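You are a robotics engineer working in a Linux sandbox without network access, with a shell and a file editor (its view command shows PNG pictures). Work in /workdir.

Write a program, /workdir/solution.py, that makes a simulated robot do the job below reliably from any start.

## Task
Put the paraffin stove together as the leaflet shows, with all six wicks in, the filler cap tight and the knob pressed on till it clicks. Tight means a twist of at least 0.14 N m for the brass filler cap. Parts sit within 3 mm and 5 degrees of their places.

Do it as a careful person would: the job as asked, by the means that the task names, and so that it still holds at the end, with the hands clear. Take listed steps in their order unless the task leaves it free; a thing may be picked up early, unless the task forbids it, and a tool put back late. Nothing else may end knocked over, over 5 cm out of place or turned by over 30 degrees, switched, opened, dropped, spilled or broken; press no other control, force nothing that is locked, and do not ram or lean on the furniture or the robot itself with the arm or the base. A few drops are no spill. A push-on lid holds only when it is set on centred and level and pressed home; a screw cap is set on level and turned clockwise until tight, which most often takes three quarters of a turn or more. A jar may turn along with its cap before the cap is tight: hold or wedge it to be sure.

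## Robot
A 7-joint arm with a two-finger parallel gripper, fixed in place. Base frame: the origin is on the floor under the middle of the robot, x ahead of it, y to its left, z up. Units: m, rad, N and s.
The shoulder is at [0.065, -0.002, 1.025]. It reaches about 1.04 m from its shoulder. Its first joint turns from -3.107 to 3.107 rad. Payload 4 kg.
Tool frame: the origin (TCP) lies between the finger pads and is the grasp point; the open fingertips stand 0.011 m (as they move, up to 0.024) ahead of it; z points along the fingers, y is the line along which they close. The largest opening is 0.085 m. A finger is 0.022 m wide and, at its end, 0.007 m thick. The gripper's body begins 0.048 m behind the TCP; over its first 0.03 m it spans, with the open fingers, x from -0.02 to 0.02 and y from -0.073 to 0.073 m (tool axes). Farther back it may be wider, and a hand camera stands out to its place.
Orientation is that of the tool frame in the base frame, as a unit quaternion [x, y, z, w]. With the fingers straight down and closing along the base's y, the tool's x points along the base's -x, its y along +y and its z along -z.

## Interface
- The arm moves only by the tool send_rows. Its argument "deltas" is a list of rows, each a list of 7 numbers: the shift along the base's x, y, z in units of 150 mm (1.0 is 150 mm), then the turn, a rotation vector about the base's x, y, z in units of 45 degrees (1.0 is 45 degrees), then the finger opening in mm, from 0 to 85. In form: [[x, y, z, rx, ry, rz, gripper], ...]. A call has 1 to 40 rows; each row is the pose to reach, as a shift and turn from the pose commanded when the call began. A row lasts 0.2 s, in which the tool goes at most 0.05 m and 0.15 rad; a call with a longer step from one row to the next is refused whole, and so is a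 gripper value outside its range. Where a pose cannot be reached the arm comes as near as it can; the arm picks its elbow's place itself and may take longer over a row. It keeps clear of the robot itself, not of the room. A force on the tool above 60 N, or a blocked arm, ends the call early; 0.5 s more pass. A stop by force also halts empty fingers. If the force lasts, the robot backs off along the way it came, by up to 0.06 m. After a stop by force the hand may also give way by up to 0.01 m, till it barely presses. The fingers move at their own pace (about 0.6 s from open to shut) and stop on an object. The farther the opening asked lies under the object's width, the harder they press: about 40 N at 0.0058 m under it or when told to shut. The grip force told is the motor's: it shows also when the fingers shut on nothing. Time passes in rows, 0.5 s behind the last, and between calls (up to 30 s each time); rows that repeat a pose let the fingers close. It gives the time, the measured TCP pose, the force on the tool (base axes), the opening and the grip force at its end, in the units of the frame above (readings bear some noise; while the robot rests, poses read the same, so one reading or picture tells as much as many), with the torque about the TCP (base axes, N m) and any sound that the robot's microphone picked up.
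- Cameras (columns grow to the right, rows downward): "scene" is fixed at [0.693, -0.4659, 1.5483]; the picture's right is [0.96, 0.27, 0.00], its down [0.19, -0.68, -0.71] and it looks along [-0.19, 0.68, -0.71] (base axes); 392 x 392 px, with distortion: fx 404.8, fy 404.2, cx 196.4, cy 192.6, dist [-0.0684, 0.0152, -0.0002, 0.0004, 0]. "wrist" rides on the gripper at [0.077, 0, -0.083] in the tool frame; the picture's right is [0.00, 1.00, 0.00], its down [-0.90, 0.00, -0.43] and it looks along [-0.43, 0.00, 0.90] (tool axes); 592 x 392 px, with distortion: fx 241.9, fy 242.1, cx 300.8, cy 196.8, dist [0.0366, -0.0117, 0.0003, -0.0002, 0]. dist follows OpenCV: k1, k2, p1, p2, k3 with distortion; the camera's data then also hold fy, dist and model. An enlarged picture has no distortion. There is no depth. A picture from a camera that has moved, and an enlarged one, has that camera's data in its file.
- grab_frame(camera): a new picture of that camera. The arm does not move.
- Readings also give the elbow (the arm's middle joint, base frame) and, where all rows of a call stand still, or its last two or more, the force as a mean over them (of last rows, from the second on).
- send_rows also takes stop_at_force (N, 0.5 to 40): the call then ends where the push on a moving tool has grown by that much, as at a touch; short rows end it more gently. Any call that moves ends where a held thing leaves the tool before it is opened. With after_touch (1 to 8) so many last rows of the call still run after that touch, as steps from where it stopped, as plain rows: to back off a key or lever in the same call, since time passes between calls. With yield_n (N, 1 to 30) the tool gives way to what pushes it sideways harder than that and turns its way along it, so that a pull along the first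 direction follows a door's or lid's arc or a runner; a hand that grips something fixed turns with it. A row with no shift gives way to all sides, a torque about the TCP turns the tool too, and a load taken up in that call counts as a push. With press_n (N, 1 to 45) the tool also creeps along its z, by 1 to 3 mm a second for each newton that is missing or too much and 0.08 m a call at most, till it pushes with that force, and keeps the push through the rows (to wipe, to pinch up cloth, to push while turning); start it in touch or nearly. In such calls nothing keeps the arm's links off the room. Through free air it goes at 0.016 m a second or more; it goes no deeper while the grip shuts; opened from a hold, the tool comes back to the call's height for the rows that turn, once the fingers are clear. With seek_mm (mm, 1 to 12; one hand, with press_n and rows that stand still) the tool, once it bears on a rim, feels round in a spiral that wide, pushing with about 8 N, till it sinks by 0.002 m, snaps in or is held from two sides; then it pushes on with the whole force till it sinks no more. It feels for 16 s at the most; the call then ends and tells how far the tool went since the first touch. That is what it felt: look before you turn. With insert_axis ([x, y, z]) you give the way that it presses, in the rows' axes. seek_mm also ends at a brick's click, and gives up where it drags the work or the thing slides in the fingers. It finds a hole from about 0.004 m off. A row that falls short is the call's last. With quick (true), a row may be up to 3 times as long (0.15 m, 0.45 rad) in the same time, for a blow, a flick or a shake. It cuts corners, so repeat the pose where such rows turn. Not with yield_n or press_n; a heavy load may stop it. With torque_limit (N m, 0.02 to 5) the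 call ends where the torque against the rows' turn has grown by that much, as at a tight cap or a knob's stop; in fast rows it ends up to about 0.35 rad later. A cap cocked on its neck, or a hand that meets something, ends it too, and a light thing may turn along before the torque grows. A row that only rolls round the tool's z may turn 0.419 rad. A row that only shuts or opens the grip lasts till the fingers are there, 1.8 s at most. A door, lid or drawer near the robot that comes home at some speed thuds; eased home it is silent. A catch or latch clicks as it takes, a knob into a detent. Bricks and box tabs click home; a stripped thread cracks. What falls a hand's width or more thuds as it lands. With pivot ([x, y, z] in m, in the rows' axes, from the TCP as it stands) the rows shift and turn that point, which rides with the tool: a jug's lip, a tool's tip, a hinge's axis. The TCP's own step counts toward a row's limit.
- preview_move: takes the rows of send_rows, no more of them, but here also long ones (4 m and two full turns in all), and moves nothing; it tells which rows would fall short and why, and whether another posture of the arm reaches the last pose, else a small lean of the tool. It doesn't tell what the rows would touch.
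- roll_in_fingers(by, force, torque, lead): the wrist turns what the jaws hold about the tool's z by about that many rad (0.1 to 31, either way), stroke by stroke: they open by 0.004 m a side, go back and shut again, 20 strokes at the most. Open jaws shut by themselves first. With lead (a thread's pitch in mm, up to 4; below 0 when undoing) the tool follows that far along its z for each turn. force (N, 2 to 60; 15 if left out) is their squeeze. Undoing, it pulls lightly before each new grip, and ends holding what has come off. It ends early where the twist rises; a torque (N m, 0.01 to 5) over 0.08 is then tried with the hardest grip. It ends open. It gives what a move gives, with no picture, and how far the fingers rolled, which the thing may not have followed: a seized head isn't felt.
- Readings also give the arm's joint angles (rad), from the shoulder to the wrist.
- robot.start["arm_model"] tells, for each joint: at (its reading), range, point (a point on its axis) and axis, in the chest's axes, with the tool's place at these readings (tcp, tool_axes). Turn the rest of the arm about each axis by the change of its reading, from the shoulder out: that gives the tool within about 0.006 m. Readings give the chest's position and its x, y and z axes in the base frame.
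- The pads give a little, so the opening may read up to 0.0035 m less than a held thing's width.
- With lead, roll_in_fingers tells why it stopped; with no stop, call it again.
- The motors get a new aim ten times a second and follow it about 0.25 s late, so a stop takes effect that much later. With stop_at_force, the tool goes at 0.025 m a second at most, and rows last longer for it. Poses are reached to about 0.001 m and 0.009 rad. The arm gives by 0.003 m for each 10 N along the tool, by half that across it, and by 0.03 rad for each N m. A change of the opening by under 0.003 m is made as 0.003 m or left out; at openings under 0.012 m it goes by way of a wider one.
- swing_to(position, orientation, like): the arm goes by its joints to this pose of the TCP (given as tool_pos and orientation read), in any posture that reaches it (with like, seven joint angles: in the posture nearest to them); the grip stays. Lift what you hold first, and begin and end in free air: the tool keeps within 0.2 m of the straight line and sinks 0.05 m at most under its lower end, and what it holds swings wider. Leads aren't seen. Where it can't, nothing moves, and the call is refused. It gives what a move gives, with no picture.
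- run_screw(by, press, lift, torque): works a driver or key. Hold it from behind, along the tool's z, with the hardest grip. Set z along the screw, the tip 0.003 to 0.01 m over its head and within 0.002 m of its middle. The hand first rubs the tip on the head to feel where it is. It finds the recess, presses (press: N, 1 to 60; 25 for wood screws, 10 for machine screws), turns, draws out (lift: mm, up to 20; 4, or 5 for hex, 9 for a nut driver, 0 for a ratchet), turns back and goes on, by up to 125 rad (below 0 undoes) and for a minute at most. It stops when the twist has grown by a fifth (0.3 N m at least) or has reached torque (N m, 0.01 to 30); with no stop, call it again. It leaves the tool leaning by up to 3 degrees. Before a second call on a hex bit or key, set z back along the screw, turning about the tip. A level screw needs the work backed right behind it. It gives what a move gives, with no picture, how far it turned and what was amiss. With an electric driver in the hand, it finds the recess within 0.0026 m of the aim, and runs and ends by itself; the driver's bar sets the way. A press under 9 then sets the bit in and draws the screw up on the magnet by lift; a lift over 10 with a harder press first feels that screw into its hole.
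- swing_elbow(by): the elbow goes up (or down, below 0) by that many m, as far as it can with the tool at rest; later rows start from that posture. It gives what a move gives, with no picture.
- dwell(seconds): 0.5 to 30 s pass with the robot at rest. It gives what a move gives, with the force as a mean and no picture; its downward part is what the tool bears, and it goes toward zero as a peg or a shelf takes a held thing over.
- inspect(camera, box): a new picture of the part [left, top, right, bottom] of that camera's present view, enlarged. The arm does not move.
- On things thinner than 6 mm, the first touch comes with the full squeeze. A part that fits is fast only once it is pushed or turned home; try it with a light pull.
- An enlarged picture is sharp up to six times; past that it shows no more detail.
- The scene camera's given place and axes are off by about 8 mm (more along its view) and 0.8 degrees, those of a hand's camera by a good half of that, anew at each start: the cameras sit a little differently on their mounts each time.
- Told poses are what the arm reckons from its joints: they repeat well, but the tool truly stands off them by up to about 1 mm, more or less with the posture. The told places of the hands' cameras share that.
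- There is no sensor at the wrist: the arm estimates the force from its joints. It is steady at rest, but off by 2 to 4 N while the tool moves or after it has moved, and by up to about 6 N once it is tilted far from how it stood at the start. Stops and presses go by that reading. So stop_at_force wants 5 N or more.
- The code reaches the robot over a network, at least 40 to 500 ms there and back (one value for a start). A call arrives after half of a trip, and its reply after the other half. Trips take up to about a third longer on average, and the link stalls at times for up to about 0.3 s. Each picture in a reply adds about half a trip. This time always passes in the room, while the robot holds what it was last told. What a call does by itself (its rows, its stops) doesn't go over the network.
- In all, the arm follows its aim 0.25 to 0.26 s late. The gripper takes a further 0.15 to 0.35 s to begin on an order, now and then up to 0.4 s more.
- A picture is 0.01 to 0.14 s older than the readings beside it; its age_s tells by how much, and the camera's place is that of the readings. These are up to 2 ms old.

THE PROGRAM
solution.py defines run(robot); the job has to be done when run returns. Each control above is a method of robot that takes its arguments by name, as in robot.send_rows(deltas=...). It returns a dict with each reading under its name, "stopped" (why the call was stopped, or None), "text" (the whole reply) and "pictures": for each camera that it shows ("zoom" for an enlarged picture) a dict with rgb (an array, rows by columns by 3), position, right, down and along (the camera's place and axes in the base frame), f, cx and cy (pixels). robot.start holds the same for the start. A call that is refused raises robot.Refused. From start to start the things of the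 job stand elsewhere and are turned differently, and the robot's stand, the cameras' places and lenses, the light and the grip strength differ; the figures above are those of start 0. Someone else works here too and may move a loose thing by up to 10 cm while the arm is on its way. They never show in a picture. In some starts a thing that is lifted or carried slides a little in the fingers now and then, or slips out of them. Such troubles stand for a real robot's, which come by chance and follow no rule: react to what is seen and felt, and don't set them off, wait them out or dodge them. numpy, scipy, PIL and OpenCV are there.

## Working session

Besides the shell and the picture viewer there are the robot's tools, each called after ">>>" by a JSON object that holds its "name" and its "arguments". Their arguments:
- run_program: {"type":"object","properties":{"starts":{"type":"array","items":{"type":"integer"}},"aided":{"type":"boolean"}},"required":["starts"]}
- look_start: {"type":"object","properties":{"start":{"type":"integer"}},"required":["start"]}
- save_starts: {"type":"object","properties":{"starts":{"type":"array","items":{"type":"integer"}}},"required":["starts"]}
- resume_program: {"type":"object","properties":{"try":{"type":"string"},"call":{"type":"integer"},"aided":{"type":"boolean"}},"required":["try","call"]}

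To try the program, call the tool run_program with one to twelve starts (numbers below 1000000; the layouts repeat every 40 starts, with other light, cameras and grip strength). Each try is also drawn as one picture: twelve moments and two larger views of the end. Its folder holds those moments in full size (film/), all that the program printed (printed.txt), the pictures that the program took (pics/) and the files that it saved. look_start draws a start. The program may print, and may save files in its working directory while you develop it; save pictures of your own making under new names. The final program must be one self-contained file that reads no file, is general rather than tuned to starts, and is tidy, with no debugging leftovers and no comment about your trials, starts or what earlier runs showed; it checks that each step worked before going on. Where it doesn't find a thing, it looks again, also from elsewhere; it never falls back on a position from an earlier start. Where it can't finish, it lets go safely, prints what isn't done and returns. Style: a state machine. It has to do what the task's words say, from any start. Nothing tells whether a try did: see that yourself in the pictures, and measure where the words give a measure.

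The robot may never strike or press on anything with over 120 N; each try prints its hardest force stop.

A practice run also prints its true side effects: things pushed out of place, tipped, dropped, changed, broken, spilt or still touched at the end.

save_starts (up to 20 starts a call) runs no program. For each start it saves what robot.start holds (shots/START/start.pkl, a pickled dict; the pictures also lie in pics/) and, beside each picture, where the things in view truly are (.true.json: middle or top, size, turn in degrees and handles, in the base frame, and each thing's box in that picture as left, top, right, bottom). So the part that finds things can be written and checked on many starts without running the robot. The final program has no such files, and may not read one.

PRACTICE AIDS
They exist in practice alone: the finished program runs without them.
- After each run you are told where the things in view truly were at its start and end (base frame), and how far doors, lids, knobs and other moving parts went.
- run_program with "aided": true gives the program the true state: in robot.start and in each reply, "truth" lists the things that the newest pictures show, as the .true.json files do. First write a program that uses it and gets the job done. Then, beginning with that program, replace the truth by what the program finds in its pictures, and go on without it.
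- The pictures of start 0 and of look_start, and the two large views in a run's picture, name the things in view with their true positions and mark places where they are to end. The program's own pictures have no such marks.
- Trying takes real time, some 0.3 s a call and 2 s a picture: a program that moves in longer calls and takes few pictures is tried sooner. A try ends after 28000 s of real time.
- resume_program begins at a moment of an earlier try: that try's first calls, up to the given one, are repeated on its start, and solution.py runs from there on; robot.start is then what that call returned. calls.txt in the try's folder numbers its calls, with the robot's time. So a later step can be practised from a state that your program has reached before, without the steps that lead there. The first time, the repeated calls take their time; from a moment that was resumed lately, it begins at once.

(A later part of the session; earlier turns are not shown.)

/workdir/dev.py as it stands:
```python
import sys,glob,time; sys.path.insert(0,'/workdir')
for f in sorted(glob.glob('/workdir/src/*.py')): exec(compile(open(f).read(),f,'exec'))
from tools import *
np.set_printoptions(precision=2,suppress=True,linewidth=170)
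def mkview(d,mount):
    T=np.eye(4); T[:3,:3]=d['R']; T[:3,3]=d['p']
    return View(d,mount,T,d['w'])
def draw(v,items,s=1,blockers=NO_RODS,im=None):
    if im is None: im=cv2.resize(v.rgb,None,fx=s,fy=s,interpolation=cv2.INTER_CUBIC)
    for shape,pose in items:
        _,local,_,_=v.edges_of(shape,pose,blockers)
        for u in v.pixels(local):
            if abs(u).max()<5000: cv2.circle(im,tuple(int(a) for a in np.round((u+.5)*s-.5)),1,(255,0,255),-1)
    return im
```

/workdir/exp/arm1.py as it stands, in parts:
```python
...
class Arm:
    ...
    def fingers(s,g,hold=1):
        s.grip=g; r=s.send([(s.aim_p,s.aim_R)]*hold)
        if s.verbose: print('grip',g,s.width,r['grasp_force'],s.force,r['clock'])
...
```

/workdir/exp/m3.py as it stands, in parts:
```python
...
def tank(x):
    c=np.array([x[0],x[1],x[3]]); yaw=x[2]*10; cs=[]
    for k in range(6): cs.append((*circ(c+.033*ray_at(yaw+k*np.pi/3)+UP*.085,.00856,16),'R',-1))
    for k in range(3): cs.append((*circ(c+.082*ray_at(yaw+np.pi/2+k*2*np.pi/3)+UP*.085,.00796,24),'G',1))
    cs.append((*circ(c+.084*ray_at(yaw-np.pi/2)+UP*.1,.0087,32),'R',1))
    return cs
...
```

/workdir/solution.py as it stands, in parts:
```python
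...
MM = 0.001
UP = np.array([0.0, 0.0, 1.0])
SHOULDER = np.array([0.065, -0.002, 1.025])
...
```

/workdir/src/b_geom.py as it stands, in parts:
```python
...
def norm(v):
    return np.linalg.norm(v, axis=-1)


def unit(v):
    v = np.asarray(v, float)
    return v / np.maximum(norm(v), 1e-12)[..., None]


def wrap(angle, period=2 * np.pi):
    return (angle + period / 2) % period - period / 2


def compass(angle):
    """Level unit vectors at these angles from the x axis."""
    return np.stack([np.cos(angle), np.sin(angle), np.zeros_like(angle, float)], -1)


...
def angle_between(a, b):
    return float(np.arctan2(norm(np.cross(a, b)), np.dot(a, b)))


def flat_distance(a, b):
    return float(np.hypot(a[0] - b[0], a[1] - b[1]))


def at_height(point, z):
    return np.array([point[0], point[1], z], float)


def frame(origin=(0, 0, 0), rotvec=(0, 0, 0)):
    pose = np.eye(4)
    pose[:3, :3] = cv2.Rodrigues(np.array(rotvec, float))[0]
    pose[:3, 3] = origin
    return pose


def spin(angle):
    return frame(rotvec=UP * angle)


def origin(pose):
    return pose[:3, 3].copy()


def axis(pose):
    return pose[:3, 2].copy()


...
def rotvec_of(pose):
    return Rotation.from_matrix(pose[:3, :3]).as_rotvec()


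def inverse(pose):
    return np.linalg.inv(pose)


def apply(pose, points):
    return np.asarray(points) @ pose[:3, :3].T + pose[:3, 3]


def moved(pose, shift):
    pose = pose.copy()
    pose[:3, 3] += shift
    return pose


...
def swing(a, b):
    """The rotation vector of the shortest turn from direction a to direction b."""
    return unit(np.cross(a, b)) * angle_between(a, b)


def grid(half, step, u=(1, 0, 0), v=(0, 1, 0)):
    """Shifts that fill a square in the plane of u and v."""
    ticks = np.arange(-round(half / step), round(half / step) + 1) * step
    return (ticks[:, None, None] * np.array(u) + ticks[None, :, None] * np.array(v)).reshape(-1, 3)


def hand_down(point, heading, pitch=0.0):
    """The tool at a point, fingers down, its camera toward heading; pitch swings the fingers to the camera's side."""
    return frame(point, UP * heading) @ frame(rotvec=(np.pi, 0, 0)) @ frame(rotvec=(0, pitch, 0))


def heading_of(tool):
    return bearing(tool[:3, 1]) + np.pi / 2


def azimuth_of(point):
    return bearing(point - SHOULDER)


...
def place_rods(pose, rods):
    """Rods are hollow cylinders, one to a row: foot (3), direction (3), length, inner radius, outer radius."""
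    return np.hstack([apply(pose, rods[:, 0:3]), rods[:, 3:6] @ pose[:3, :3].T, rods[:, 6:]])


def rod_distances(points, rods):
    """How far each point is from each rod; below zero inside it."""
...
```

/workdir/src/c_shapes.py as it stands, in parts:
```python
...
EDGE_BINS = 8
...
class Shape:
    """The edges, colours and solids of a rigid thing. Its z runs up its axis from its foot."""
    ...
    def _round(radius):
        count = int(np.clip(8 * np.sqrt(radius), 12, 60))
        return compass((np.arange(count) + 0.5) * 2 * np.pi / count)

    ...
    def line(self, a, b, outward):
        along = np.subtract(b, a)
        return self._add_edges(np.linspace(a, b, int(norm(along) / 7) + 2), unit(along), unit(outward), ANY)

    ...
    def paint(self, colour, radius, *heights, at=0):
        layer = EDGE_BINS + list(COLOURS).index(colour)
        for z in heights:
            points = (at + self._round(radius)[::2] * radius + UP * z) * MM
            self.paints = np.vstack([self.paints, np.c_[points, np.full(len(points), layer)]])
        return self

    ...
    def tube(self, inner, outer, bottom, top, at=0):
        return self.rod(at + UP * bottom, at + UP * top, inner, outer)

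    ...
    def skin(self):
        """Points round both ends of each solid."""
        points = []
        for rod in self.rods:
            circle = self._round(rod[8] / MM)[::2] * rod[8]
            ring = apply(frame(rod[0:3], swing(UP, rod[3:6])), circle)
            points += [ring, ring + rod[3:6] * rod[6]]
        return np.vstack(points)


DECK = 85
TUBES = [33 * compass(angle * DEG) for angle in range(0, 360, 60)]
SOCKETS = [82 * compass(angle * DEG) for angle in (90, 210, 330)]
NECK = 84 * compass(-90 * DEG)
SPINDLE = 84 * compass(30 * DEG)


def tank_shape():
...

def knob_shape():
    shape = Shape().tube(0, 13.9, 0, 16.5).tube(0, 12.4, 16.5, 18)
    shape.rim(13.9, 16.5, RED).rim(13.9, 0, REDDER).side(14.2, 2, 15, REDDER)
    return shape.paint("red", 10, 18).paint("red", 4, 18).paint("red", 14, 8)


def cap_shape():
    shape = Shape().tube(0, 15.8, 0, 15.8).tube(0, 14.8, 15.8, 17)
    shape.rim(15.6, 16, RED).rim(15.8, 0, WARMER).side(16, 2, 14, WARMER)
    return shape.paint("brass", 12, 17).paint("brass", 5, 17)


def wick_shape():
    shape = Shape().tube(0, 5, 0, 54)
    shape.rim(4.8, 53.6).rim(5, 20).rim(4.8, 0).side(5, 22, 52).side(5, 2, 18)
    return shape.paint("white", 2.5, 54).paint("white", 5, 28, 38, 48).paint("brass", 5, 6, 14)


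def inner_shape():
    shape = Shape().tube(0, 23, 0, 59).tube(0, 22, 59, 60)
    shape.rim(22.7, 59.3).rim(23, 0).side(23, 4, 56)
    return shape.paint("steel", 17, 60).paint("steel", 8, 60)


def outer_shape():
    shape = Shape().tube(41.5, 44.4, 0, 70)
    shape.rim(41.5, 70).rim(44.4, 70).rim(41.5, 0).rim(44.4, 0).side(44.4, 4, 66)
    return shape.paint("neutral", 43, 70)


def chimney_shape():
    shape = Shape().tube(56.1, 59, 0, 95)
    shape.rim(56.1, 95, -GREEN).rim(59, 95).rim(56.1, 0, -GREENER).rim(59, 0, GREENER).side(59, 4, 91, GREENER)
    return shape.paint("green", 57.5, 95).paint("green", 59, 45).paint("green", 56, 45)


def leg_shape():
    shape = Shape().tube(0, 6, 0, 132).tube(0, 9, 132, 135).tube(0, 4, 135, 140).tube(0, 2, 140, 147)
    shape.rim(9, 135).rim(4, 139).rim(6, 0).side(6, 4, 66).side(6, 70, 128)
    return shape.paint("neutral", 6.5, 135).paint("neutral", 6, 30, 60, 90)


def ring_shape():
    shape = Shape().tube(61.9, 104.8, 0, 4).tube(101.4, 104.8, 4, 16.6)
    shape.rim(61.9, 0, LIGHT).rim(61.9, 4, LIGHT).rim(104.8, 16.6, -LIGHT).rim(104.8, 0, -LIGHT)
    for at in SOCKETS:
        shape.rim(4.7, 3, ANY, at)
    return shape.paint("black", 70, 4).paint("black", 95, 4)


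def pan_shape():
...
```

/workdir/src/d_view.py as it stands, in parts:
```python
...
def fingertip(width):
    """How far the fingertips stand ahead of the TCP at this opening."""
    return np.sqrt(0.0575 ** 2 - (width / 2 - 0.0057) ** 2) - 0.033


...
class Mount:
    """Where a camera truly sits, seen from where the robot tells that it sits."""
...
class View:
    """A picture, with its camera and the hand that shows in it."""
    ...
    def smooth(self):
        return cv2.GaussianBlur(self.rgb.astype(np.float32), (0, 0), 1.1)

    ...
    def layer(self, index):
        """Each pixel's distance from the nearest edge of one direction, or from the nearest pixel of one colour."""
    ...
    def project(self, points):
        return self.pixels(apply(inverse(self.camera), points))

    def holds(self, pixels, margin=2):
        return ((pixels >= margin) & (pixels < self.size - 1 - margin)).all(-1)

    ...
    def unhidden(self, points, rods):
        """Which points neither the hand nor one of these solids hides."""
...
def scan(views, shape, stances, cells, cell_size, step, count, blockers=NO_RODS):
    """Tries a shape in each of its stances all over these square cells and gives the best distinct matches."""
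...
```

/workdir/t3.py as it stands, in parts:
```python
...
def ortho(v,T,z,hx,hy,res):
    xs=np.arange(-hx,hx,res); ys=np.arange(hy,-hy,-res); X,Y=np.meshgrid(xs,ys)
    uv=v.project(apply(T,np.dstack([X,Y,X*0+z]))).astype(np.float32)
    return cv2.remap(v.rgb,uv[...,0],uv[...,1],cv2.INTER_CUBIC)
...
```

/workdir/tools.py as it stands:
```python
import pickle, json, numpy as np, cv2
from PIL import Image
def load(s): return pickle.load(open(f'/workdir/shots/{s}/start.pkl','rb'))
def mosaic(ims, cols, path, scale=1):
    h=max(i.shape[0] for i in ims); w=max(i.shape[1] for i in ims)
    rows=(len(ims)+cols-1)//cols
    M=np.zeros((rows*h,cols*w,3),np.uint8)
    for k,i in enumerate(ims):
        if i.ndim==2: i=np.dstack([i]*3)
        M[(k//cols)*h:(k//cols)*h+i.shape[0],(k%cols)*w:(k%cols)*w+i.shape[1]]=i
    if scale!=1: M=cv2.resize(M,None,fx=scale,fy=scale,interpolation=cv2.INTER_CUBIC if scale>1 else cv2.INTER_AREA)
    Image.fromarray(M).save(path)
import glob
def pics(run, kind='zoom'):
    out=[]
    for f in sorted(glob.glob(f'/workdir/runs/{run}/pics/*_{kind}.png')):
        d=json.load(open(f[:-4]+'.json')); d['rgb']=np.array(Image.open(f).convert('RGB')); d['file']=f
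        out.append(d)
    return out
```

View /workdir/tmp/m.png

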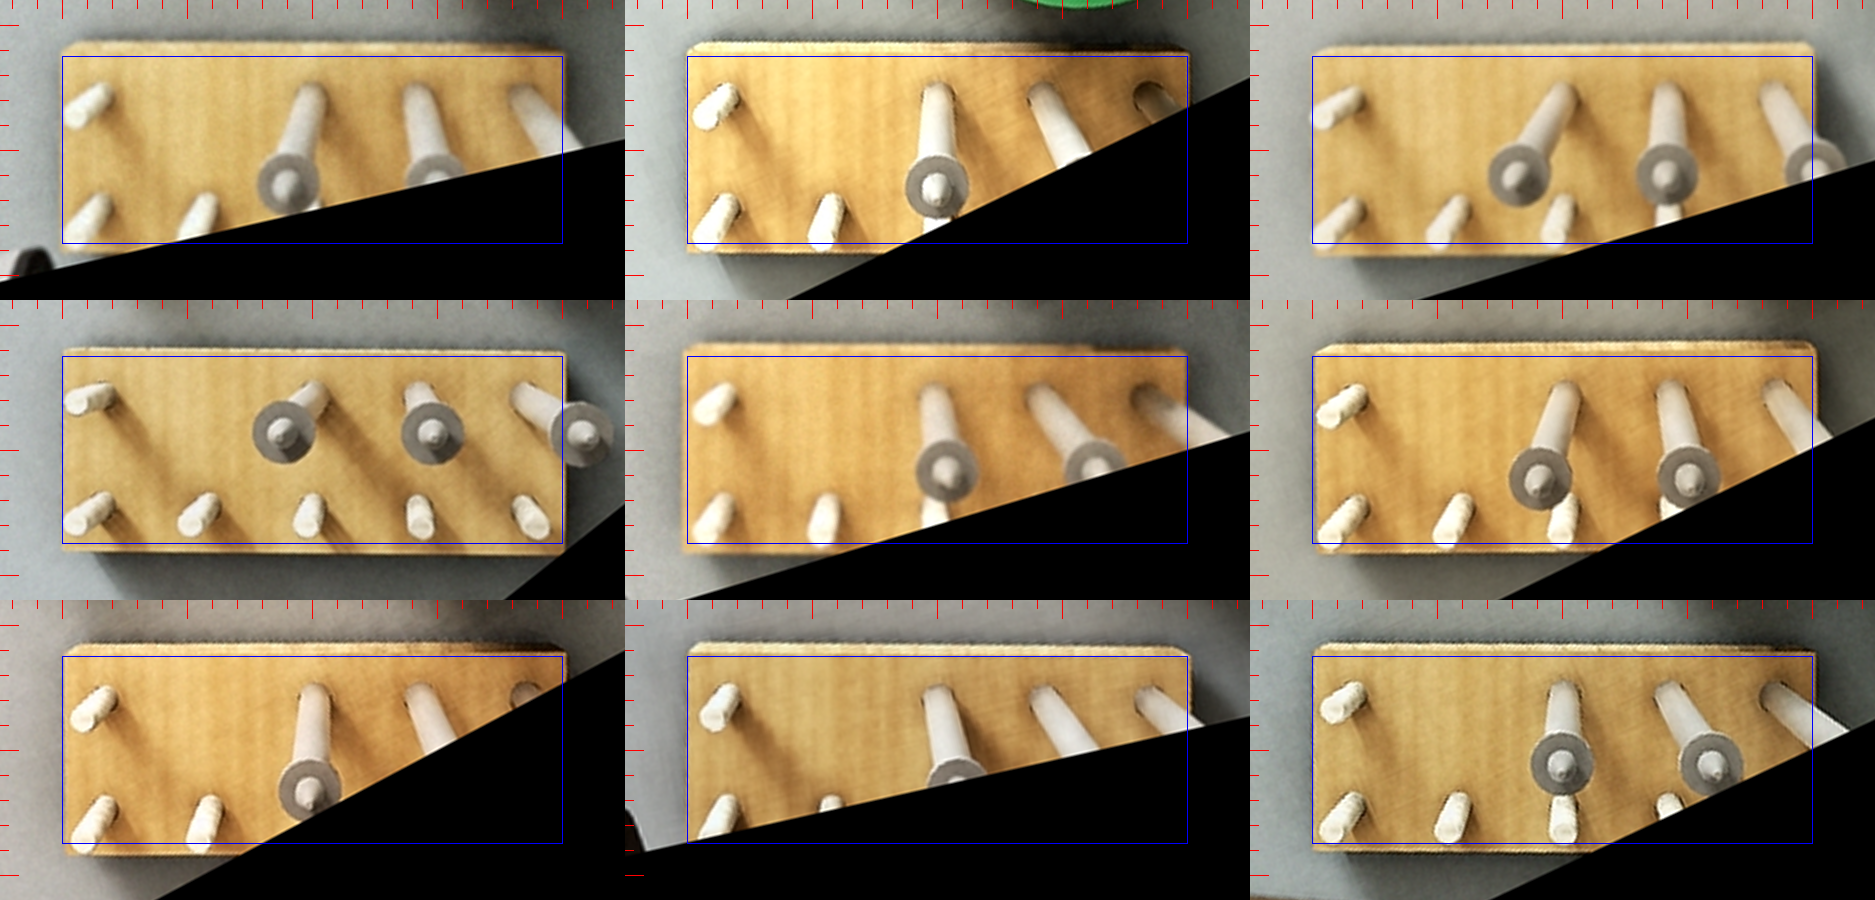

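```bash
cd /workdir && python - <<'E'
s=open('src/c_shapes.py').read()
s=s.replace('''        """Points round both ends of each solid."""
        points = []
        for rod in self.rods:
            circle = self._round(rod[8] / MM)[::2] * rod[8]
            ring = apply(frame(rod[0:3], swing(UP, rod[3:6])), circle)
            points += [ring, ring + rod[3:6] * rod[6]]
        return np.vstack(points)
''','''        """Points on the outside of the solids."""
        points = []
        for rod in self.rods:
            ring = apply(frame(rod[0:3], swing(UP, rod[3:6])), self._round(rod[8] / MM)[::2] * rod[8])
            points += [ring + rod[3:6] * along for along in np.linspace(0, rod[6], int(rod[6] / 0.035) + 2)]
        return np.vstack(points)
''')
s=s.replace('''SPINDLE = 84 * compass(30 * DEG)
''','''SPINDLE = 84 * compass(30 * DEG)
RACK_HOLES = [np.array([x, y, 0.0]) for x in range(-84, 85, 42) for y in (-22, 22)]
''')
s=s.replace('''def knob_shape():''','''def rack_shape():
    shape = Shape()
    for sign in (-1, 1):
        shape.line((-98, 40 * sign, 22), (98, 40 * sign, 22), (0, sign, 0))
        shape.line((100.5 * sign, -38, 22), (100.5 * sign, 38, 22), (sign, 0, 0))
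        shape.line((100.5 * sign, -35, 22), (100.5 * sign, 35, 22), (sign, 0, 0))
    for x in range(-63, 64, 42):
        shape.paint("wood", 9, 22, at=np.array([x, 0, 0]))
    for at in RACK_HOLES:
        shape.tube(0, 20, 0, 21.5, at)
    return shape


def knob_shape():''')
s=s.replace('''        shape.line((100.5 * sign, -35, 22), (100.5 * sign, 35, 22), (sign, 0, 0))
''','')
s+='''

class Kind:
    """A kind of thing and how it is held.

    symmetry: the turn about its axis after which it looks the same (0 if it is round).
    contacts: points (mm) on which the pads may close, along the shape's y, also after any turn of grip_turn.
    width, opening, release: the jaws' opening (mm) on it, on the way to it and on letting go.
    leans: angles (degrees) between the fingers and its axis, the best first.
    floor: the least height (mm) of the fingertips over the table when it is picked up standing.
    """

    def __init__(self, name, shape, symmetry=0, contacts=(), grip_turn=15, width=0, opening=0, release=0,
                 leans=(), floor=2.5):
        self.name, self.shape, self.symmetry = name, shape, symmetry * DEG
        self.contacts, self.grip_turn = np.multiply(contacts, MM), grip_turn * DEG
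        self.width, self.opening, self.release = width * MM, opening * MM, release * MM
        self.leans, self.floor = np.multiply(leans, DEG), floor * MM


TANK = Kind("tank", tank_shape(), symmetry=360)
RACK = Kind("rack", rack_shape(), symmetry=180)
KNOB = Kind("knob", knob_shape(), contacts=[(0, 0, 11)], width=27.5, opening=42, release=36, leans=(10, 0, 20, 30))
CAP = Kind("filler cap", cap_shape(), contacts=[(0, 0, 10.5)], width=31.6, opening=46, release=40,
           leans=(10, 0, 20, 30))
WICK = Kind("wick", wick_shape(), contacts=[(0, 0, 48)], width=10, opening=22, release=17, leans=(15, 25, 5))
INNER = Kind("inner sleeve", inner_shape(), contacts=[(0, 0, 46)], width=45.2, opening=60, release=56,
             leans=(15, 25, 5))
OUTER = Kind("outer sleeve", outer_shape(), contacts=[(0, 43, 61), (0, -43, 61)], width=4, opening=18, release=13,
             leans=(10, 20, 0))
CHIMNEY = Kind("chimney", chimney_shape(), contacts=[(0, 57.5, 84), (0, -57.5, 84)], width=2.5, opening=18,
               release=13, leans=(10, 20, 0))
LEG = Kind("leg", leg_shape(), contacts=[(0, 0, 128)], width=17.7, opening=30, release=27, leans=(15, 25, 5))
RING = Kind("top ring", ring_shape(), symmetry=120, contacts=[(0, 103.1, 12), (0, -103.1, 12)], width=2.5,
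            opening=16, release=13, leans=(0, 10), floor=4.5)
PAN = Kind("pan support", pan_shape(), symmetry=90, contacts=[(-24, 0, 20)], grip_turn=90, width=6, opening=20,
           release=16, leans=(25, 15, 35, 45))

# seat: where the part's foot comes to rest (mm, tank's frame). entry: its foot's height where it meets its guide.
# slack: how far over its seat it may be let go.
Step = namedtuple("Step", "kind seat entry slack")
STEPS = [
    Step(KNOB, SPINDLE + UP * 89.4, 99, 2.5),
    Step(CAP, NECK + UP * 92, 100, 2.5),
    *[Step(WICK, TUBES[k] + UP * 55, 85, 14) for k in (1, 2, 0, 3, 5, 4)],
    Step(INNER, UP * DECK, 109, 3),
    Step(OUTER, UP * DECK, 109, 3),
    Step(CHIMNEY, UP * DECK, 106, 3),
    *[Step(LEG, at + UP * 55, 85, 14) for at in SOCKETS],
    Step(RING, UP * 190, 202, 3.5),
    Step(PAN, UP * 188, 200, 3.5),
]
'''
open('src/c_shapes.py','w').write(s)
E
cat > src/e_arm.py <<'E'


# ---------------------------------------------------------------- the arm

UPPER_ARM, FOREARM, WRIST_TO_TCP = 0.4208, 0.3143, 0.31
ROW_TURN = 0.13
GRIP_DEPTH = 8 * MM     # from the point that is gripped to the fingertips


class Trouble(Exception):
    """A step did not go as planned."""


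class Slipped(Trouble):
    """The part has left the fingers."""


def strain(tool):
    """How awkward a tool pose is for the arm with its elbow up; infinite where it is out of reach."""
    wrist = origin(tool) - WRIST_TO_TCP * axis(tool) - SHOULDER
    stretch = norm(wrist)
    if not 0.27 < stretch < 0.722:
        return np.inf
    side = unit(np.cross(UP, wrist))
    droop = np.arccos((FOREARM ** 2 + stretch ** 2 - UPPER_ARM ** 2) / (2 * FOREARM * stretch))
    forearm = apply(frame(rotvec=side * droop), unit(wrist))
    hinge = np.cross(forearm, axis(tool))
    bend, twist, roll = angle_between(forearm, axis(tool)), angle_between(hinge, side), angle_between(hinge, -tool[:3, 1])
    if not 0.15 < bend < 2.0 or twist > 1.9 or roll > 2.8:
        return np.inf
    return max(stretch - 0.68, 0) * 25 + max(bend - 1.7, 0) * 3 + 0.15 * roll + max(roll - 2.1, 0) * 2


def hand_balls(width):
    """Balls (centre in the tool frame, radius) that fill the hand at this opening."""
    tip, half = fingertip(width) / MM, width / 2 / MM
    finger = [(x, half + 3.5, tip - back, 3.8) for x in (-7.5, 0, 7.5) for back in (3.5, 10, 17, 25, 33)]
    finger += [(0, half + 7.5, tip - back, 6) for back in (13, 21, 29, 37)]
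    finger += [(x, half + 7, tip - 50, 10) for x in (-9, 9)] + [(x, half / 2 + 11, -55, 10) for x in (-9, 9)]
    finger += [(0, half + 20, tip - 50, 10), (0, 38 + 0.6 * half, -50, 10), (0, 52 + 0.25 * half, -70, 12)]
    finger += [(0, 20, -75, 25), (70, 25, -168, 22)]
    body = [(0, 0, z, 47) for z in (-118, -160, -210, -260, -310)]
    body += [(84, 0, -94, 19), (57, 0, -105, 9), (-48, 0, -95, 24)]
    return np.vstack([finger, np.multiply(finger, (1, -1, 1, 1)), body]) * MM


def place_balls(pose, balls):
    return np.c_[apply(pose, balls[:, :3]), balls[:, 3]]


def blend(a, b, shares):
    """Poses between two tool poses. The hand turns the way that does not wind up its wrist."""
    azimuth_a, azimuth_b = azimuth_of(origin(a)), azimuth_of(origin(b))
    turn = wrap(heading_of(b) - azimuth_b) - wrap(heading_of(a) - azimuth_a) + wrap(azimuth_b - azimuth_a)
    if abs(wrap(turn)) < 0.5:
        turn = wrap(turn)
    rest = rotvec_of(inverse(spin(turn) @ a) @ b)
    poses = [spin(turn * share) @ a @ frame(rotvec=rest * share) for share in shares]
    for pose, share in zip(poses, shares):
        pose[:3, 3] = origin(a) + (origin(b) - origin(a)) * share
    return poses


def turn_along(poses):
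    return sum(norm(rotvec_of(inverse(a) @ b)) for a, b in zip(poses, poses[1:]))


class Arm:
    """The robot's controls and cameras, in poses of the base frame."""

    def __init__(self, robot):
        self.robot = robot
        self.sounds = []
        self.holding = False
        self._read(robot.start)
        self.opening = min(self.width, 0.085)
        self.mount = Mount()
        self.finder = View(robot.start["pictures"]["wrist"], self.mount)
        self.camera_in_tool = inverse(self.tool) @ self.finder.told

    def _read(self, reply):
        self.tool = frame(reply["tool_pos"], Rotation.from_quat(reply["orientation"]).as_rotvec())
        self.force, self.width = np.array(reply["wrist_force"]), reply["gripper_width"]
        self.sounds.append(str(reply.get("heard") or ""))
        return reply

    def has_heard(self, word):
        return any(word in sound for sound in self.sounds)

    def _send(self, poses, **options):
        rows = [[*(origin(pose) - origin(self.tool)) / 0.15, *rotvec_of(pose @ inverse(self.tool)) / (np.pi / 4),
                 self.opening / MM] for pose in poses]
        reply = self._read(self.robot.send_rows(deltas=np.array(rows).tolist(), **options))
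        if self.holding and self.width < 0.6 * MM:
            raise Slipped("the fingers are empty")
        if "out of reach" in reply["text"]:
            raise Trouble("the arm fell short")
        return reply["stopped"]

    def follow(self, waypoints, step=0.04, **options):
        """Goes through these poses. Gives the reason if the robot stopped on the way."""
        poses = []
        for a, b in zip([self.tool, *waypoints], waypoints):
            turn = turn_along(blend(a, b, np.linspace(0, 1, 5)))
            count = int(max(norm(origin(b) - origin(a)) / step, turn / ROW_TURN)) + 1
            poses += blend(a, b, np.arange(1, count + 1) / count)
        while poses:
            count = 38 if turn_along(poses[:38]) < 2.7 else 20
            batch, poses = poses[:count], poses[count:]
            stopped = self._send(batch if poses else batch + batch[-1:], **options)
            if stopped:
                return stopped
        return None

    def move(self, *waypoints, step=0.04):
        stopped = self.follow(waypoints, step)
        if stopped:
            raise (Slipped if self.holding and "left" in stopped else Trouble)(stopped)

    def feel(self, pose, limit=6):
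        """Goes gently to a pose and stops at a touch. Tells whether there was one."""
        stopped = self.follow([pose], 4 * MM, stop_at_force=limit)
        if stopped and self.holding and "left" in stopped:
            raise Slipped(stopped)
        return stopped is not None

    def nudge(self, shift):
        """Shifts the aim a little and waits, so that the force read is the one at rest."""
        self._send([moved(self.tool, shift)] * 2)

    def set_opening(self, opening):
        self.holding, self.opening = False, opening
        self._send([self.tool])

    def swing_to(self, pose):
        """Goes to a pose by the joints, ending with the elbow up and the wrist unwound."""
        azimuth = azimuth_of(origin(pose))
        like = [azimuth, 0.3, 0.0, 1.4, 0.0, 1.3, float(wrap(heading_of(pose) - azimuth))]
        orientation = Rotation.from_matrix(pose[:3, :3]).as_quat()
        self._read(self.robot.swing_to(position=origin(pose).tolist(), orientation=orientation.tolist(), like=like))

    def screw(self, turns, torque, lead):
        """Turns what lies between the fingers clockwise. Tells whether the twist rose to the torque."""
        reply = self._read(self.robot.roll_in_fingers(by=2 * np.pi * turns, force=20, torque=torque, lead=lead))
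        self.opening = min(self.width, 0.085)
        return "torque" in (reply["stopped"] or "")

    def photo(self, points=None, margin=0.0):
        """A wrist picture, enlarged to these points and a margin round them."""
        size = self.finder.size
        low, high = np.zeros(2), size
        if points is not None:
            local = apply(inverse(self.tool @ self.camera_in_tool @ self.mount.offset), points)
            pixels = np.clip(self.finder.pixels(local), 0, size)
            middle = (pixels.min(0) + pixels.max(0)) / 2
            half = np.ptp(pixels, axis=0) * 0.52 + margin * self.finder.focal / max(np.median(local[:, 2]), 0.05)
            half = size * np.clip((half / size).max(), 1 / 11, 1 / 2)
            middle = np.clip(middle, half, size - half)
            low, high = middle - half, middle + half
        reply = self.robot.inspect(camera="wrist", box=np.r_[low, high].round().astype(int).tolist())
        return View(reply["pictures"]["zoom"], self.mount, self.tool, self.width)

    def scene(self):
        return View(self.robot.grab_frame(camera="scene")["pictures"]["scene"], Mount())
E
cat > src/f_room.py <<'E'


# ---------------------------------------------------------------- the room, and ways through it

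class Thing:
    """Something on the table. Its pose is None while it is not known where it is."""

    def __init__(self, kind, pose=None):
        self.kind, self.shape, self.pose = kind, kind.shape, pose
        self.base = None    # the tank or rack that it stands in
        self.step = None    # the step that it has completed

    @property
    def rods(self):
        return place_rods(self.pose, self.shape.rods)

    @property
    def skin(self):
        return apply(self.pose, self.shape.skin)

    @property
    def middle(self):
        return self.skin.mean(0)


class Room:
    """What is known of the table and the things on it."""

    def __init__(self):
        self.table = 0.74   # the usual height, till it is measured
        self.tank, self.rack = Thing(TANK), Thing(RACK)
        self.parts = [Thing(step.kind) for step in STEPS]
        self.clutter = NO_RODS

    def known(self, without=()):
        return [t for t in (self.tank, self.rack, *self.parts) if t.pose is not None and t not in without]

    def rods(self, without=()):
        return np.vstack([NO_RODS, *(thing.rods for thing in self.known(without))])

    def obstacles(self, without=()):
        return np.vstack([self.rods(without), self.clutter])

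    def relocate(self, thing, pose):
        """Gives a thing a new pose and takes along what stands in it."""
        for part in self.parts:
            if part.base is thing and part.pose is not None:
                part.pose = pose @ inverse(thing.pose) @ part.pose
        thing.pose = pose

    def seat(self, step):
        return self.tank.pose @ frame(step.seat * MM)

    def map_clutter(self, views):
        """Fences off whatever else the pictures show on the table, as high as it may be."""
        step = 0.01
        points = grid(0.7, step) + at_height(origin(self.tank.pose), self.table)
        shape = (round(len(points) ** 0.5),) * 2
        rods = self.rods()
        gaps = np.min([rod_distances(points, rod[None])[:, 0] for rod in rods], axis=0)
        levels = np.arange(0, 0.31, 0.02)
        empty, seen = np.zeros((len(levels), len(points)), bool), np.zeros(len(points), bool)
        hues = [np.log(view.smooth[..., :2] + 8) - np.log(view.smooth[..., 2:] + 8) for view in views]
        samples = []
        for view, hue in zip(views, hues):
            pixels = view.project(points[(gaps > 0.015) & (gaps < 0.03)])
            samples.append(hue[tuple(pixels[view.holds(pixels)].astype(int).T[::-1])])
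        table_hue = np.median(np.vstack(samples), axis=0)
        for view, hue in zip(views, hues):
            warmth, tint = (hue - table_hue)[..., 0], (hue - table_hue)[..., 1]
            bare = (abs(warmth) < 0.16) & (abs(tint) < 0.12) & (view.smooth[..., 1] > 35)
            bare = cv2.morphologyEx(bare.astype(np.uint8), cv2.MORPH_OPEN, np.ones((4, 4))) > 0
            wooden = cv2.erode(((warmth > 0.55) & (warmth > tint + 0.15)).astype(np.uint8), np.ones((3, 3))) > 0
            for k, level in enumerate(levels):
                pixels = view.project(points + UP * level)
                inside = np.nonzero(view.holds(pixels))[0]
                inside = inside[view.unhidden(points[inside] + UP * level, rods if k == 0 else NO_RODS)]
                where = tuple(pixels[inside].astype(int).T[::-1])
                empty[k, inside] |= bare[where] | (wooden[where] & (k > 1))
                seen[inside] |= k == 0
        free = (empty[0] | (gaps < 0.012)).reshape(shape).astype(np.uint8)
        taken = cv2.morphologyEx(((1 - free) * seen.reshape(shape)), cv2.MORPH_OPEN, np.ones((2, 2)), anchor=(0, 0))
        fence = (taken * cv2.dilate(free, np.ones((7, 7)))).ravel() > 0
        heights = np.where(empty.any(0), levels[empty.argmax(0)], levels[-1])[fence]
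        self.clutter = np.array([[*foot, *UP, height, 0, 0.6 * step] for foot, height in zip(points[fence], heights)]
                                ).reshape(-1, 9)
        self.bare_table = points[empty[0]]


def near(rods, point, distance):
    return rods[norm(rods[:, :2] - point[:2]) < distance + rods[:, 8]]


def crowding(balls, rods):
    """A cost that grows as these balls come near the rods, and steeply once they would touch."""
    rods = near(rods, balls[0, :3], 0.25)
    if not len(rods):
        return 0.0
    gaps = (rod_distances(balls[:, :3], rods).min(1) - balls[:, 3]) / MM
    wanted = 7 + balls[:, 3] / MM * 0.6
    return 3 * (np.maximum(1 - gaps / wanted, 0) ** 2).max() + np.clip(1 - gaps.min(), 0, 30)


def lift_needed(balls, rods, table, margin):
    """How far these balls have to rise to pass over the rods and the table with this margin."""
    lift = (table + margin + balls[:, 3] - balls[:, 2]).max()
    rods = near(rods, balls[0, :3], 0.35)
    span = rods[:, 3:6] * rods[:, 6:7]
    tops = rods[:, 2] + np.maximum(span[:, 2], 0) + rods[:, 8] * norm(rods[:, 3:5])
    aside = norm(balls[:, None, :2] - (rods[:, :2] + span[:, :2] / 2)) - rods[:, 8] - norm(span[:, :2]) / 2
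    room = (balls[:, 3:] + margin) ** 2 - np.maximum(aside, 0) ** 2
    rise = tops + np.sqrt(np.maximum(room, 0)) - balls[:, 2:3]
    return max(lift, rise[room > 0].max(initial=-np.inf))


def upper_hull(heights):
    hull = np.array(heights, float)
    for a, b in product(range(len(hull)), repeat=2):
        if b > a + 1:
            hull[a:b + 1] = np.maximum(hull[a:b + 1], np.linspace(heights[a], heights[b], b - a + 1))
    return hull


def route(start, goal, balls, rods, table, margin=14 * MM):
    """Tool poses that lead up from the start and over everything to a point straight above the goal."""
    length = max(flat_distance(origin(start), origin(goal)), 0.1 * turn_along(blend(start, goal, np.linspace(0, 1, 5))))
    shares = np.linspace(0, 1, int(length / 0.018) + 2)
    inward = -compass(azimuth_of((origin(start) + origin(goal)) / 2))
    choices = []
    for bow in (0, 0.04, 0.08, 0.14, 0.2):
        poses = [moved(pose, inward * bow * np.sin(np.pi * share))
                 for pose, share in zip(blend(start, goal, shares), shares)]
        needed = np.array([pose[2, 3] + lift_needed(place_balls(pose, balls), rods, table, margin) for pose in poses])
        needed = np.max([needed, np.r_[needed[1:], goal[2, 3]], np.r_[start[2, 3], needed[:-1]]], axis=0)
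        poses = [moved(pose, UP * (z - pose[2, 3])) for pose, z in zip(poses, upper_hull(needed))]
        out_of_reach = sum(np.isinf(strain(pose)) for pose in poses[1:])
        choices.append((out_of_reach + needed.max() + bow, poses))
        if not out_of_reach and needed.max() < table + 0.38:
            break
    return min(choices, key=lambda choice: choice[0])[1]


def thin_out(poses, step):
    """Leaves out poses of a route that lie so close to their neighbours that one row covers both."""
    kept = [poses[0]]
    for pose, following in zip(poses[1:], poses[2:]):
        bend = abs(2 * pose[2, 3] - kept[-1][2, 3] - following[2, 3])
        if norm(origin(following) - origin(kept[-1])) > step or turn_along([kept[-1], following]) > ROW_TURN or bend > 0.004:
            kept.append(pose)
    return kept + [poses[-1]]


def symmetric_turns(period):
    return np.arange(0, 2 * np.pi - 1e-6, period or 15 * DEG)


def best_setting(kind, held, seat, rods):
    """The turn on its seat that suits the hand best for a part held so: the cost and the tool's pose."""
    balls, choices = hand_balls(kind.release), []
    for turn in symmetric_turns(kind.symmetry):
        tool = seat @ spin(turn) @ inverse(held)
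        cost = strain(tool) + strain(moved(tool, UP * 0.07))
        choices.append((cost + crowding(place_balls(tool, balls), rods) if np.isfinite(cost) else cost, tool))
    return min(choices, key=lambda choice: choice[0])


def grips_on(thing, table):
    """Ways to grip a thing as it lies: what each costs in itself, its family, and the tool's pose."""
    kind = thing.kind
    tip = fingertip(kind.width)
    for (rank, lean), (side, contact) in product(enumerate(kind.leans), enumerate(kind.contacts)):
        for turn in symmetric_turns(kind.grip_turn):
            tool = thing.pose @ spin(turn) @ hand_down(contact, 0, lean) @ frame(UP * (GRIP_DEPTH - tip))
            lowest = tool[2, 3] + tip * tool[2, 2] - 0.011 * abs(tool[2, 0])
            family = (rank, side, turn if kind.symmetry else 0)
            yield 0.25 * rank, family, moved(tool, UP * max(table + kind.floor - lowest, 0))


def best_grip(thing, seat, room, avoid=()):
    """The tool pose in which to grip a thing so that it can be both lifted and set on its seat."""
    rods = room.obstacles(without=[thing])
    balls, settings, choices = hand_balls(thing.kind.opening), {}, []
    for cost, family, tool in grips_on(thing, room.table):
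        cost += strain(tool) + strain(moved(tool, UP * 0.05))
        if np.isfinite(cost):
            if family not in settings:
                settings[family] = best_setting(thing.kind, inverse(tool) @ thing.pose, seat, rods)[0]
            cost += sum(2 for other in avoid if turn_along([tool, other]) < 0.5)
            choices.append((cost + settings[family] + crowding(place_balls(tool, balls), rods), tool))
    return min(choices, key=lambda choice: choice[0], default=(np.inf, None))


def viewpoint(point, distance, heading, arm, room):
    """A tool pose from which the wrist camera looks down on a point, clear of the fingers, with about this heading."""
    sight_line = apply(frame(rotvec=(0, -12 * DEG, 0)), UP)
    rods, balls, choices = room.obstacles(), hand_balls(arm.opening), []
    for turn, pitch in product(np.arange(-90, 91, 15) * DEG, np.arange(0, 51, 8) * DEG):
        tool = hand_down((0, 0, 0), heading + turn, pitch)
        tool = moved(tool, point - apply(tool, origin(arm.camera_in_tool) + sight_line * distance))
        cost = strain(tool) + 1.5 * abs(turn) + 2 * abs(pitch - 16 * DEG)
        if np.isfinite(cost):
            choices.append((cost + crowding(place_balls(tool, balls), rods), tool))
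    if not choices:
        raise Trouble("no place to look from")
    return min(choices, key=lambda choice: choice[0])[1]
E
cat > t4.py <<'E'
from dev import *
from t3 import ortho
ims=[]
for s in range(9):
    S,T=pickle.load(open(f'runs/013_start{s}/shots.pkl','rb'))
    m=Mount(); m.offset,tank=np.load(f'tmp/mount13_{s}.npy'); V=[mkview(d,m) for d in S if d['tag']=='mid']; W=[mkview(d,m) for d in S if d['tag']=='wide']
    room=Room(); room.tank.pose=tank; room.table=tank[2,3]
    cells=[c for c in grid(.7,.06)+origin(tank) if abs(apply(inverse(tank),c)[0])<.52 and -.24<apply(inverse(tank),c)[1]<.2]
    t0=time.time(); line=f'{s} '
    for th in [room.rack]+[p for p in room.parts if p.kind not in (WICK,LEG)]:
        k=th.kind; st=[spin(a) for a in np.arange(0,k.symmetry,6*DEG)] if k in(RACK,PAN) else [frame()]
        cs=cells
        if k is RACK: cs=[c for c in cells if min(v.layer(EDGE_BINS+3)[tuple(np.clip(v.project(c),0,v.size-1).astype(int)[::-1])] for v in W)<10]
        R=scan(W if k is RACK else V,k.shape,st,cs,.06,(3 if len(st)>1 else 2)*MM,3,room.tank.rods)
        R=[r for r in R if flat_distance(origin(r.pose),origin(tank))>.11]
        th.pose=R[0].pose; line+=k.name+' '+' '.join('%.2f'%r.score for r in R)+' | '
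    for p in room.parts:
        if p.kind is LEG: pass
    t1=time.time(); room.map_clutter(W); print(line,len(room.clutter),round(t1-t0,1),round(time.time()-t1,1))
    im=ortho(W[1],tank,0,.58,.3,.002); 
    for r in room.clutter:
        q=apply(inverse(tank),r[:3]); c=cv2.applyColorMap(np.uint8([[min(r[6]/.3,1)*255]]),cv2.COLORMAP_JET)[0,0,::-1]
        cv2.circle(im,(int((q[0]+.58)/.002),int((.3-q[1])/.002)),2,tuple(int(a) for a in c),-1)
    for th in room.known():
        for q in apply(inverse(tank),th.skin): cv2.circle(im,(int((q[0]+.58)/.002),int((.3-q[1])/.002)),0,(255,0,255),-1)
    ims.append(im)
mosaic(ims,3,'tmp/m.png')
E
python t4.py
```

```text
0 rack 0.49 0.47 0.47 | knob 0.73 0.25 0.16 | filler cap 0.76 0.38 0.35 | inner sleeve 0.54 0.50 0.37 | outer sleeve 0.57 0.38 0.34 | chimney 0.70 0.22 | top ring 0.63 0.15 | pan support 0.76 0.35 0.32 |  1766 22.7 0.6
1 rack 0.59 0.58 0.54 | knob 0.73 0.17 0.16 | filler cap 0.70 0.45 0.44 | inner sleeve 0.69 0.41 | outer sleeve 0.66 0.46 0.35 | chimney 0.76 | top ring 0.65 0.22 | pan support 0.77 0.38 0.37 |  1242 21.3 0.6
2 rack 0.58 0.51 0.49 | knob 0.75 0.21 0.19 | filler cap 0.77 0.41 0.38 | inner sleeve 0.65 0.59 0.44 | outer sleeve 0.59 0.41 0.37 | chimney 0.64 | top ring 0.63 0.15 | pan support 0.66 0.38 0.37 |  1817 21.2 0.6
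3 rack 0.51 0.50 0.49 | knob 0.76 0.23 0.20 | filler cap 0.80 0.40 0.34 | inner sleeve 0.70 0.60 0.44 | outer sleeve 0.53 0.43 0.31 | chimney 0.70 | top ring 0.63 0.21 | pan support 0.72 0.34 0.33 |  2014 17.2 0.6
4 rack 0.52 0.49 0.49 | knob 0.71 0.20 0.19 | filler cap 0.81 0.43 0.41 | inner sleeve 0.66 0.59 0.41 | outer sleeve 0.51 0.33 0.31 | chimney 0.66 | top ring 0.60 0.15 | pan support 0.70 0.36 0.35 |  1689 19.1 0.6
5 rack 0.58 0.55 0.52 | knob 0.80 0.28 0.26 | filler cap 0.80 0.46 0.44 | inner sleeve 0.70 0.43 0.37 | outer sleeve 0.50 0.42 0.37 | chimney 0.66 | top ring 0.60 0.19 | pan support 0.73 0.39 0.37 |  1249 23.4 0.6
6 rack 0.58 0.55 0.54 | knob 0.81 0.22 0.19 | filler cap 0.78 0.47 0.42 | inner sleeve 0.72 0.47 0.43 | outer sleeve 0.61 0.49 0.38 | chimney 0.72 | top ring 0.65 0.17 | pan support 0.82 0.38 0.34 |  1647 19.2 0.5
7 rack 0.57 0.51 0.50 | knob 0.77 0.22 0.21 | filler cap 0.69 0.44 0.42 | inner sleeve 0.69 0.69 | outer sleeve 0.54 0.39 0.30 | chimney 0.66 | top ring 0.64 0.18 | pan support 0.74 0.34 0.29 |  1990 15.5 0.5
8 rack 0.54 0.53 0.51 | knob 0.78 0.24 0.22 | filler cap 0.79 0.47 0.43 | inner sleeve 0.57 0.39 0.37 | outer sleeve 0.59 0.40 0.36 | chimney 0.74 | top ring 0.64 0.21 | pan support 0.75 0.36 0.35 |  1849 17.2 0.6
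```

View /workdir/tmp/m.png

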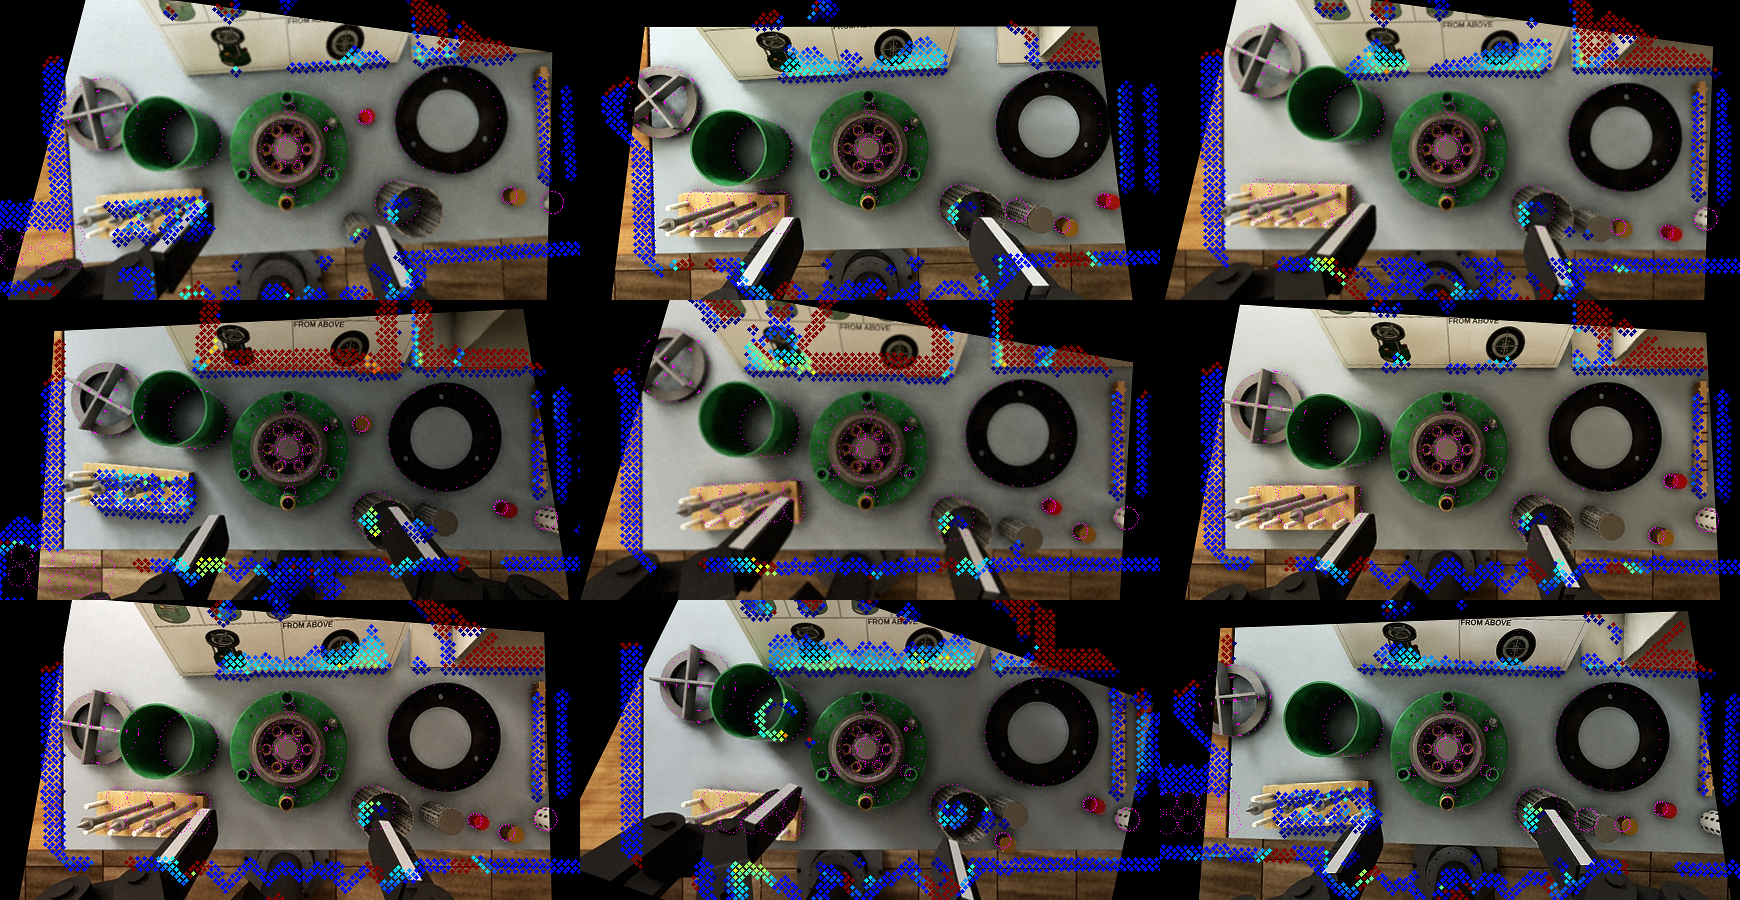

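```bash
cd /workdir && cat > t5.py <<'E'
from dev import *
ims=[]
for s in range(10):
    S,T=pickle.load(open(f'runs/013_start{s}/shots.pkl','rb'))
    m=Mount(); m.offset,tank=np.load(f'tmp/mount13_{s}.npy'); W=[mkview(d,m) for d in S if d['tag']=='wide']
    v=W[2]; ims.append(cv2.resize(v.rgb[60:300,230:530],None,fx=1.25,fy=1.25,interpolation=cv2.INTER_CUBIC))
    c=[np.array(t['centre']) for t in T if 'inner' in t['name']][0]
    out=[]
    for v in W[1:]:
        u=v.project(at_height(c,.8)).astype(int); out.append(v.smooth[u[1],u[0]].astype(int))
    c=[np.array(t['centre']) for t in T if 'pan' in t['name']][0]
    u=W[0].project(at_height(c,.7506)+.062*compass(np.arange(20.))).astype(int)
    print(s,out,'pan',np.median(W[0].smooth[u[:,1],u[:,0]],0).astype(int))
mosaic(ims,5,'tmp/m.png')
E
python t5.py
```

```text
0 [array([102,  91,  72]), array([97, 86, 68])] pan [143 138 129]
1 [array([87, 76, 56]), array([87, 75, 55])] pan [158 149 135]
2 [array([82, 71, 53]), array([80, 69, 52])] pan [142 133 119]
3 [array([51, 43, 31]), array([62, 53, 40])] pan [114 111 103]
4 [array([72, 60, 44]), array([73, 60, 45])] pan [104  93  80]
5 [array([83, 68, 49]), array([89, 74, 52])] pan [154 140 121]
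6 [array([79, 62, 44]), array([81, 63, 46])] pan [154 137 123]
7 [array([76, 63, 49]), array([65, 54, 41])] pan [119 112 107]
8 [array([78, 70, 54]), array([88, 78, 61])] pan [128 122 110]
9 [array([92, 82, 68]), array([98, 87, 73])] pan [105 101  97]
```

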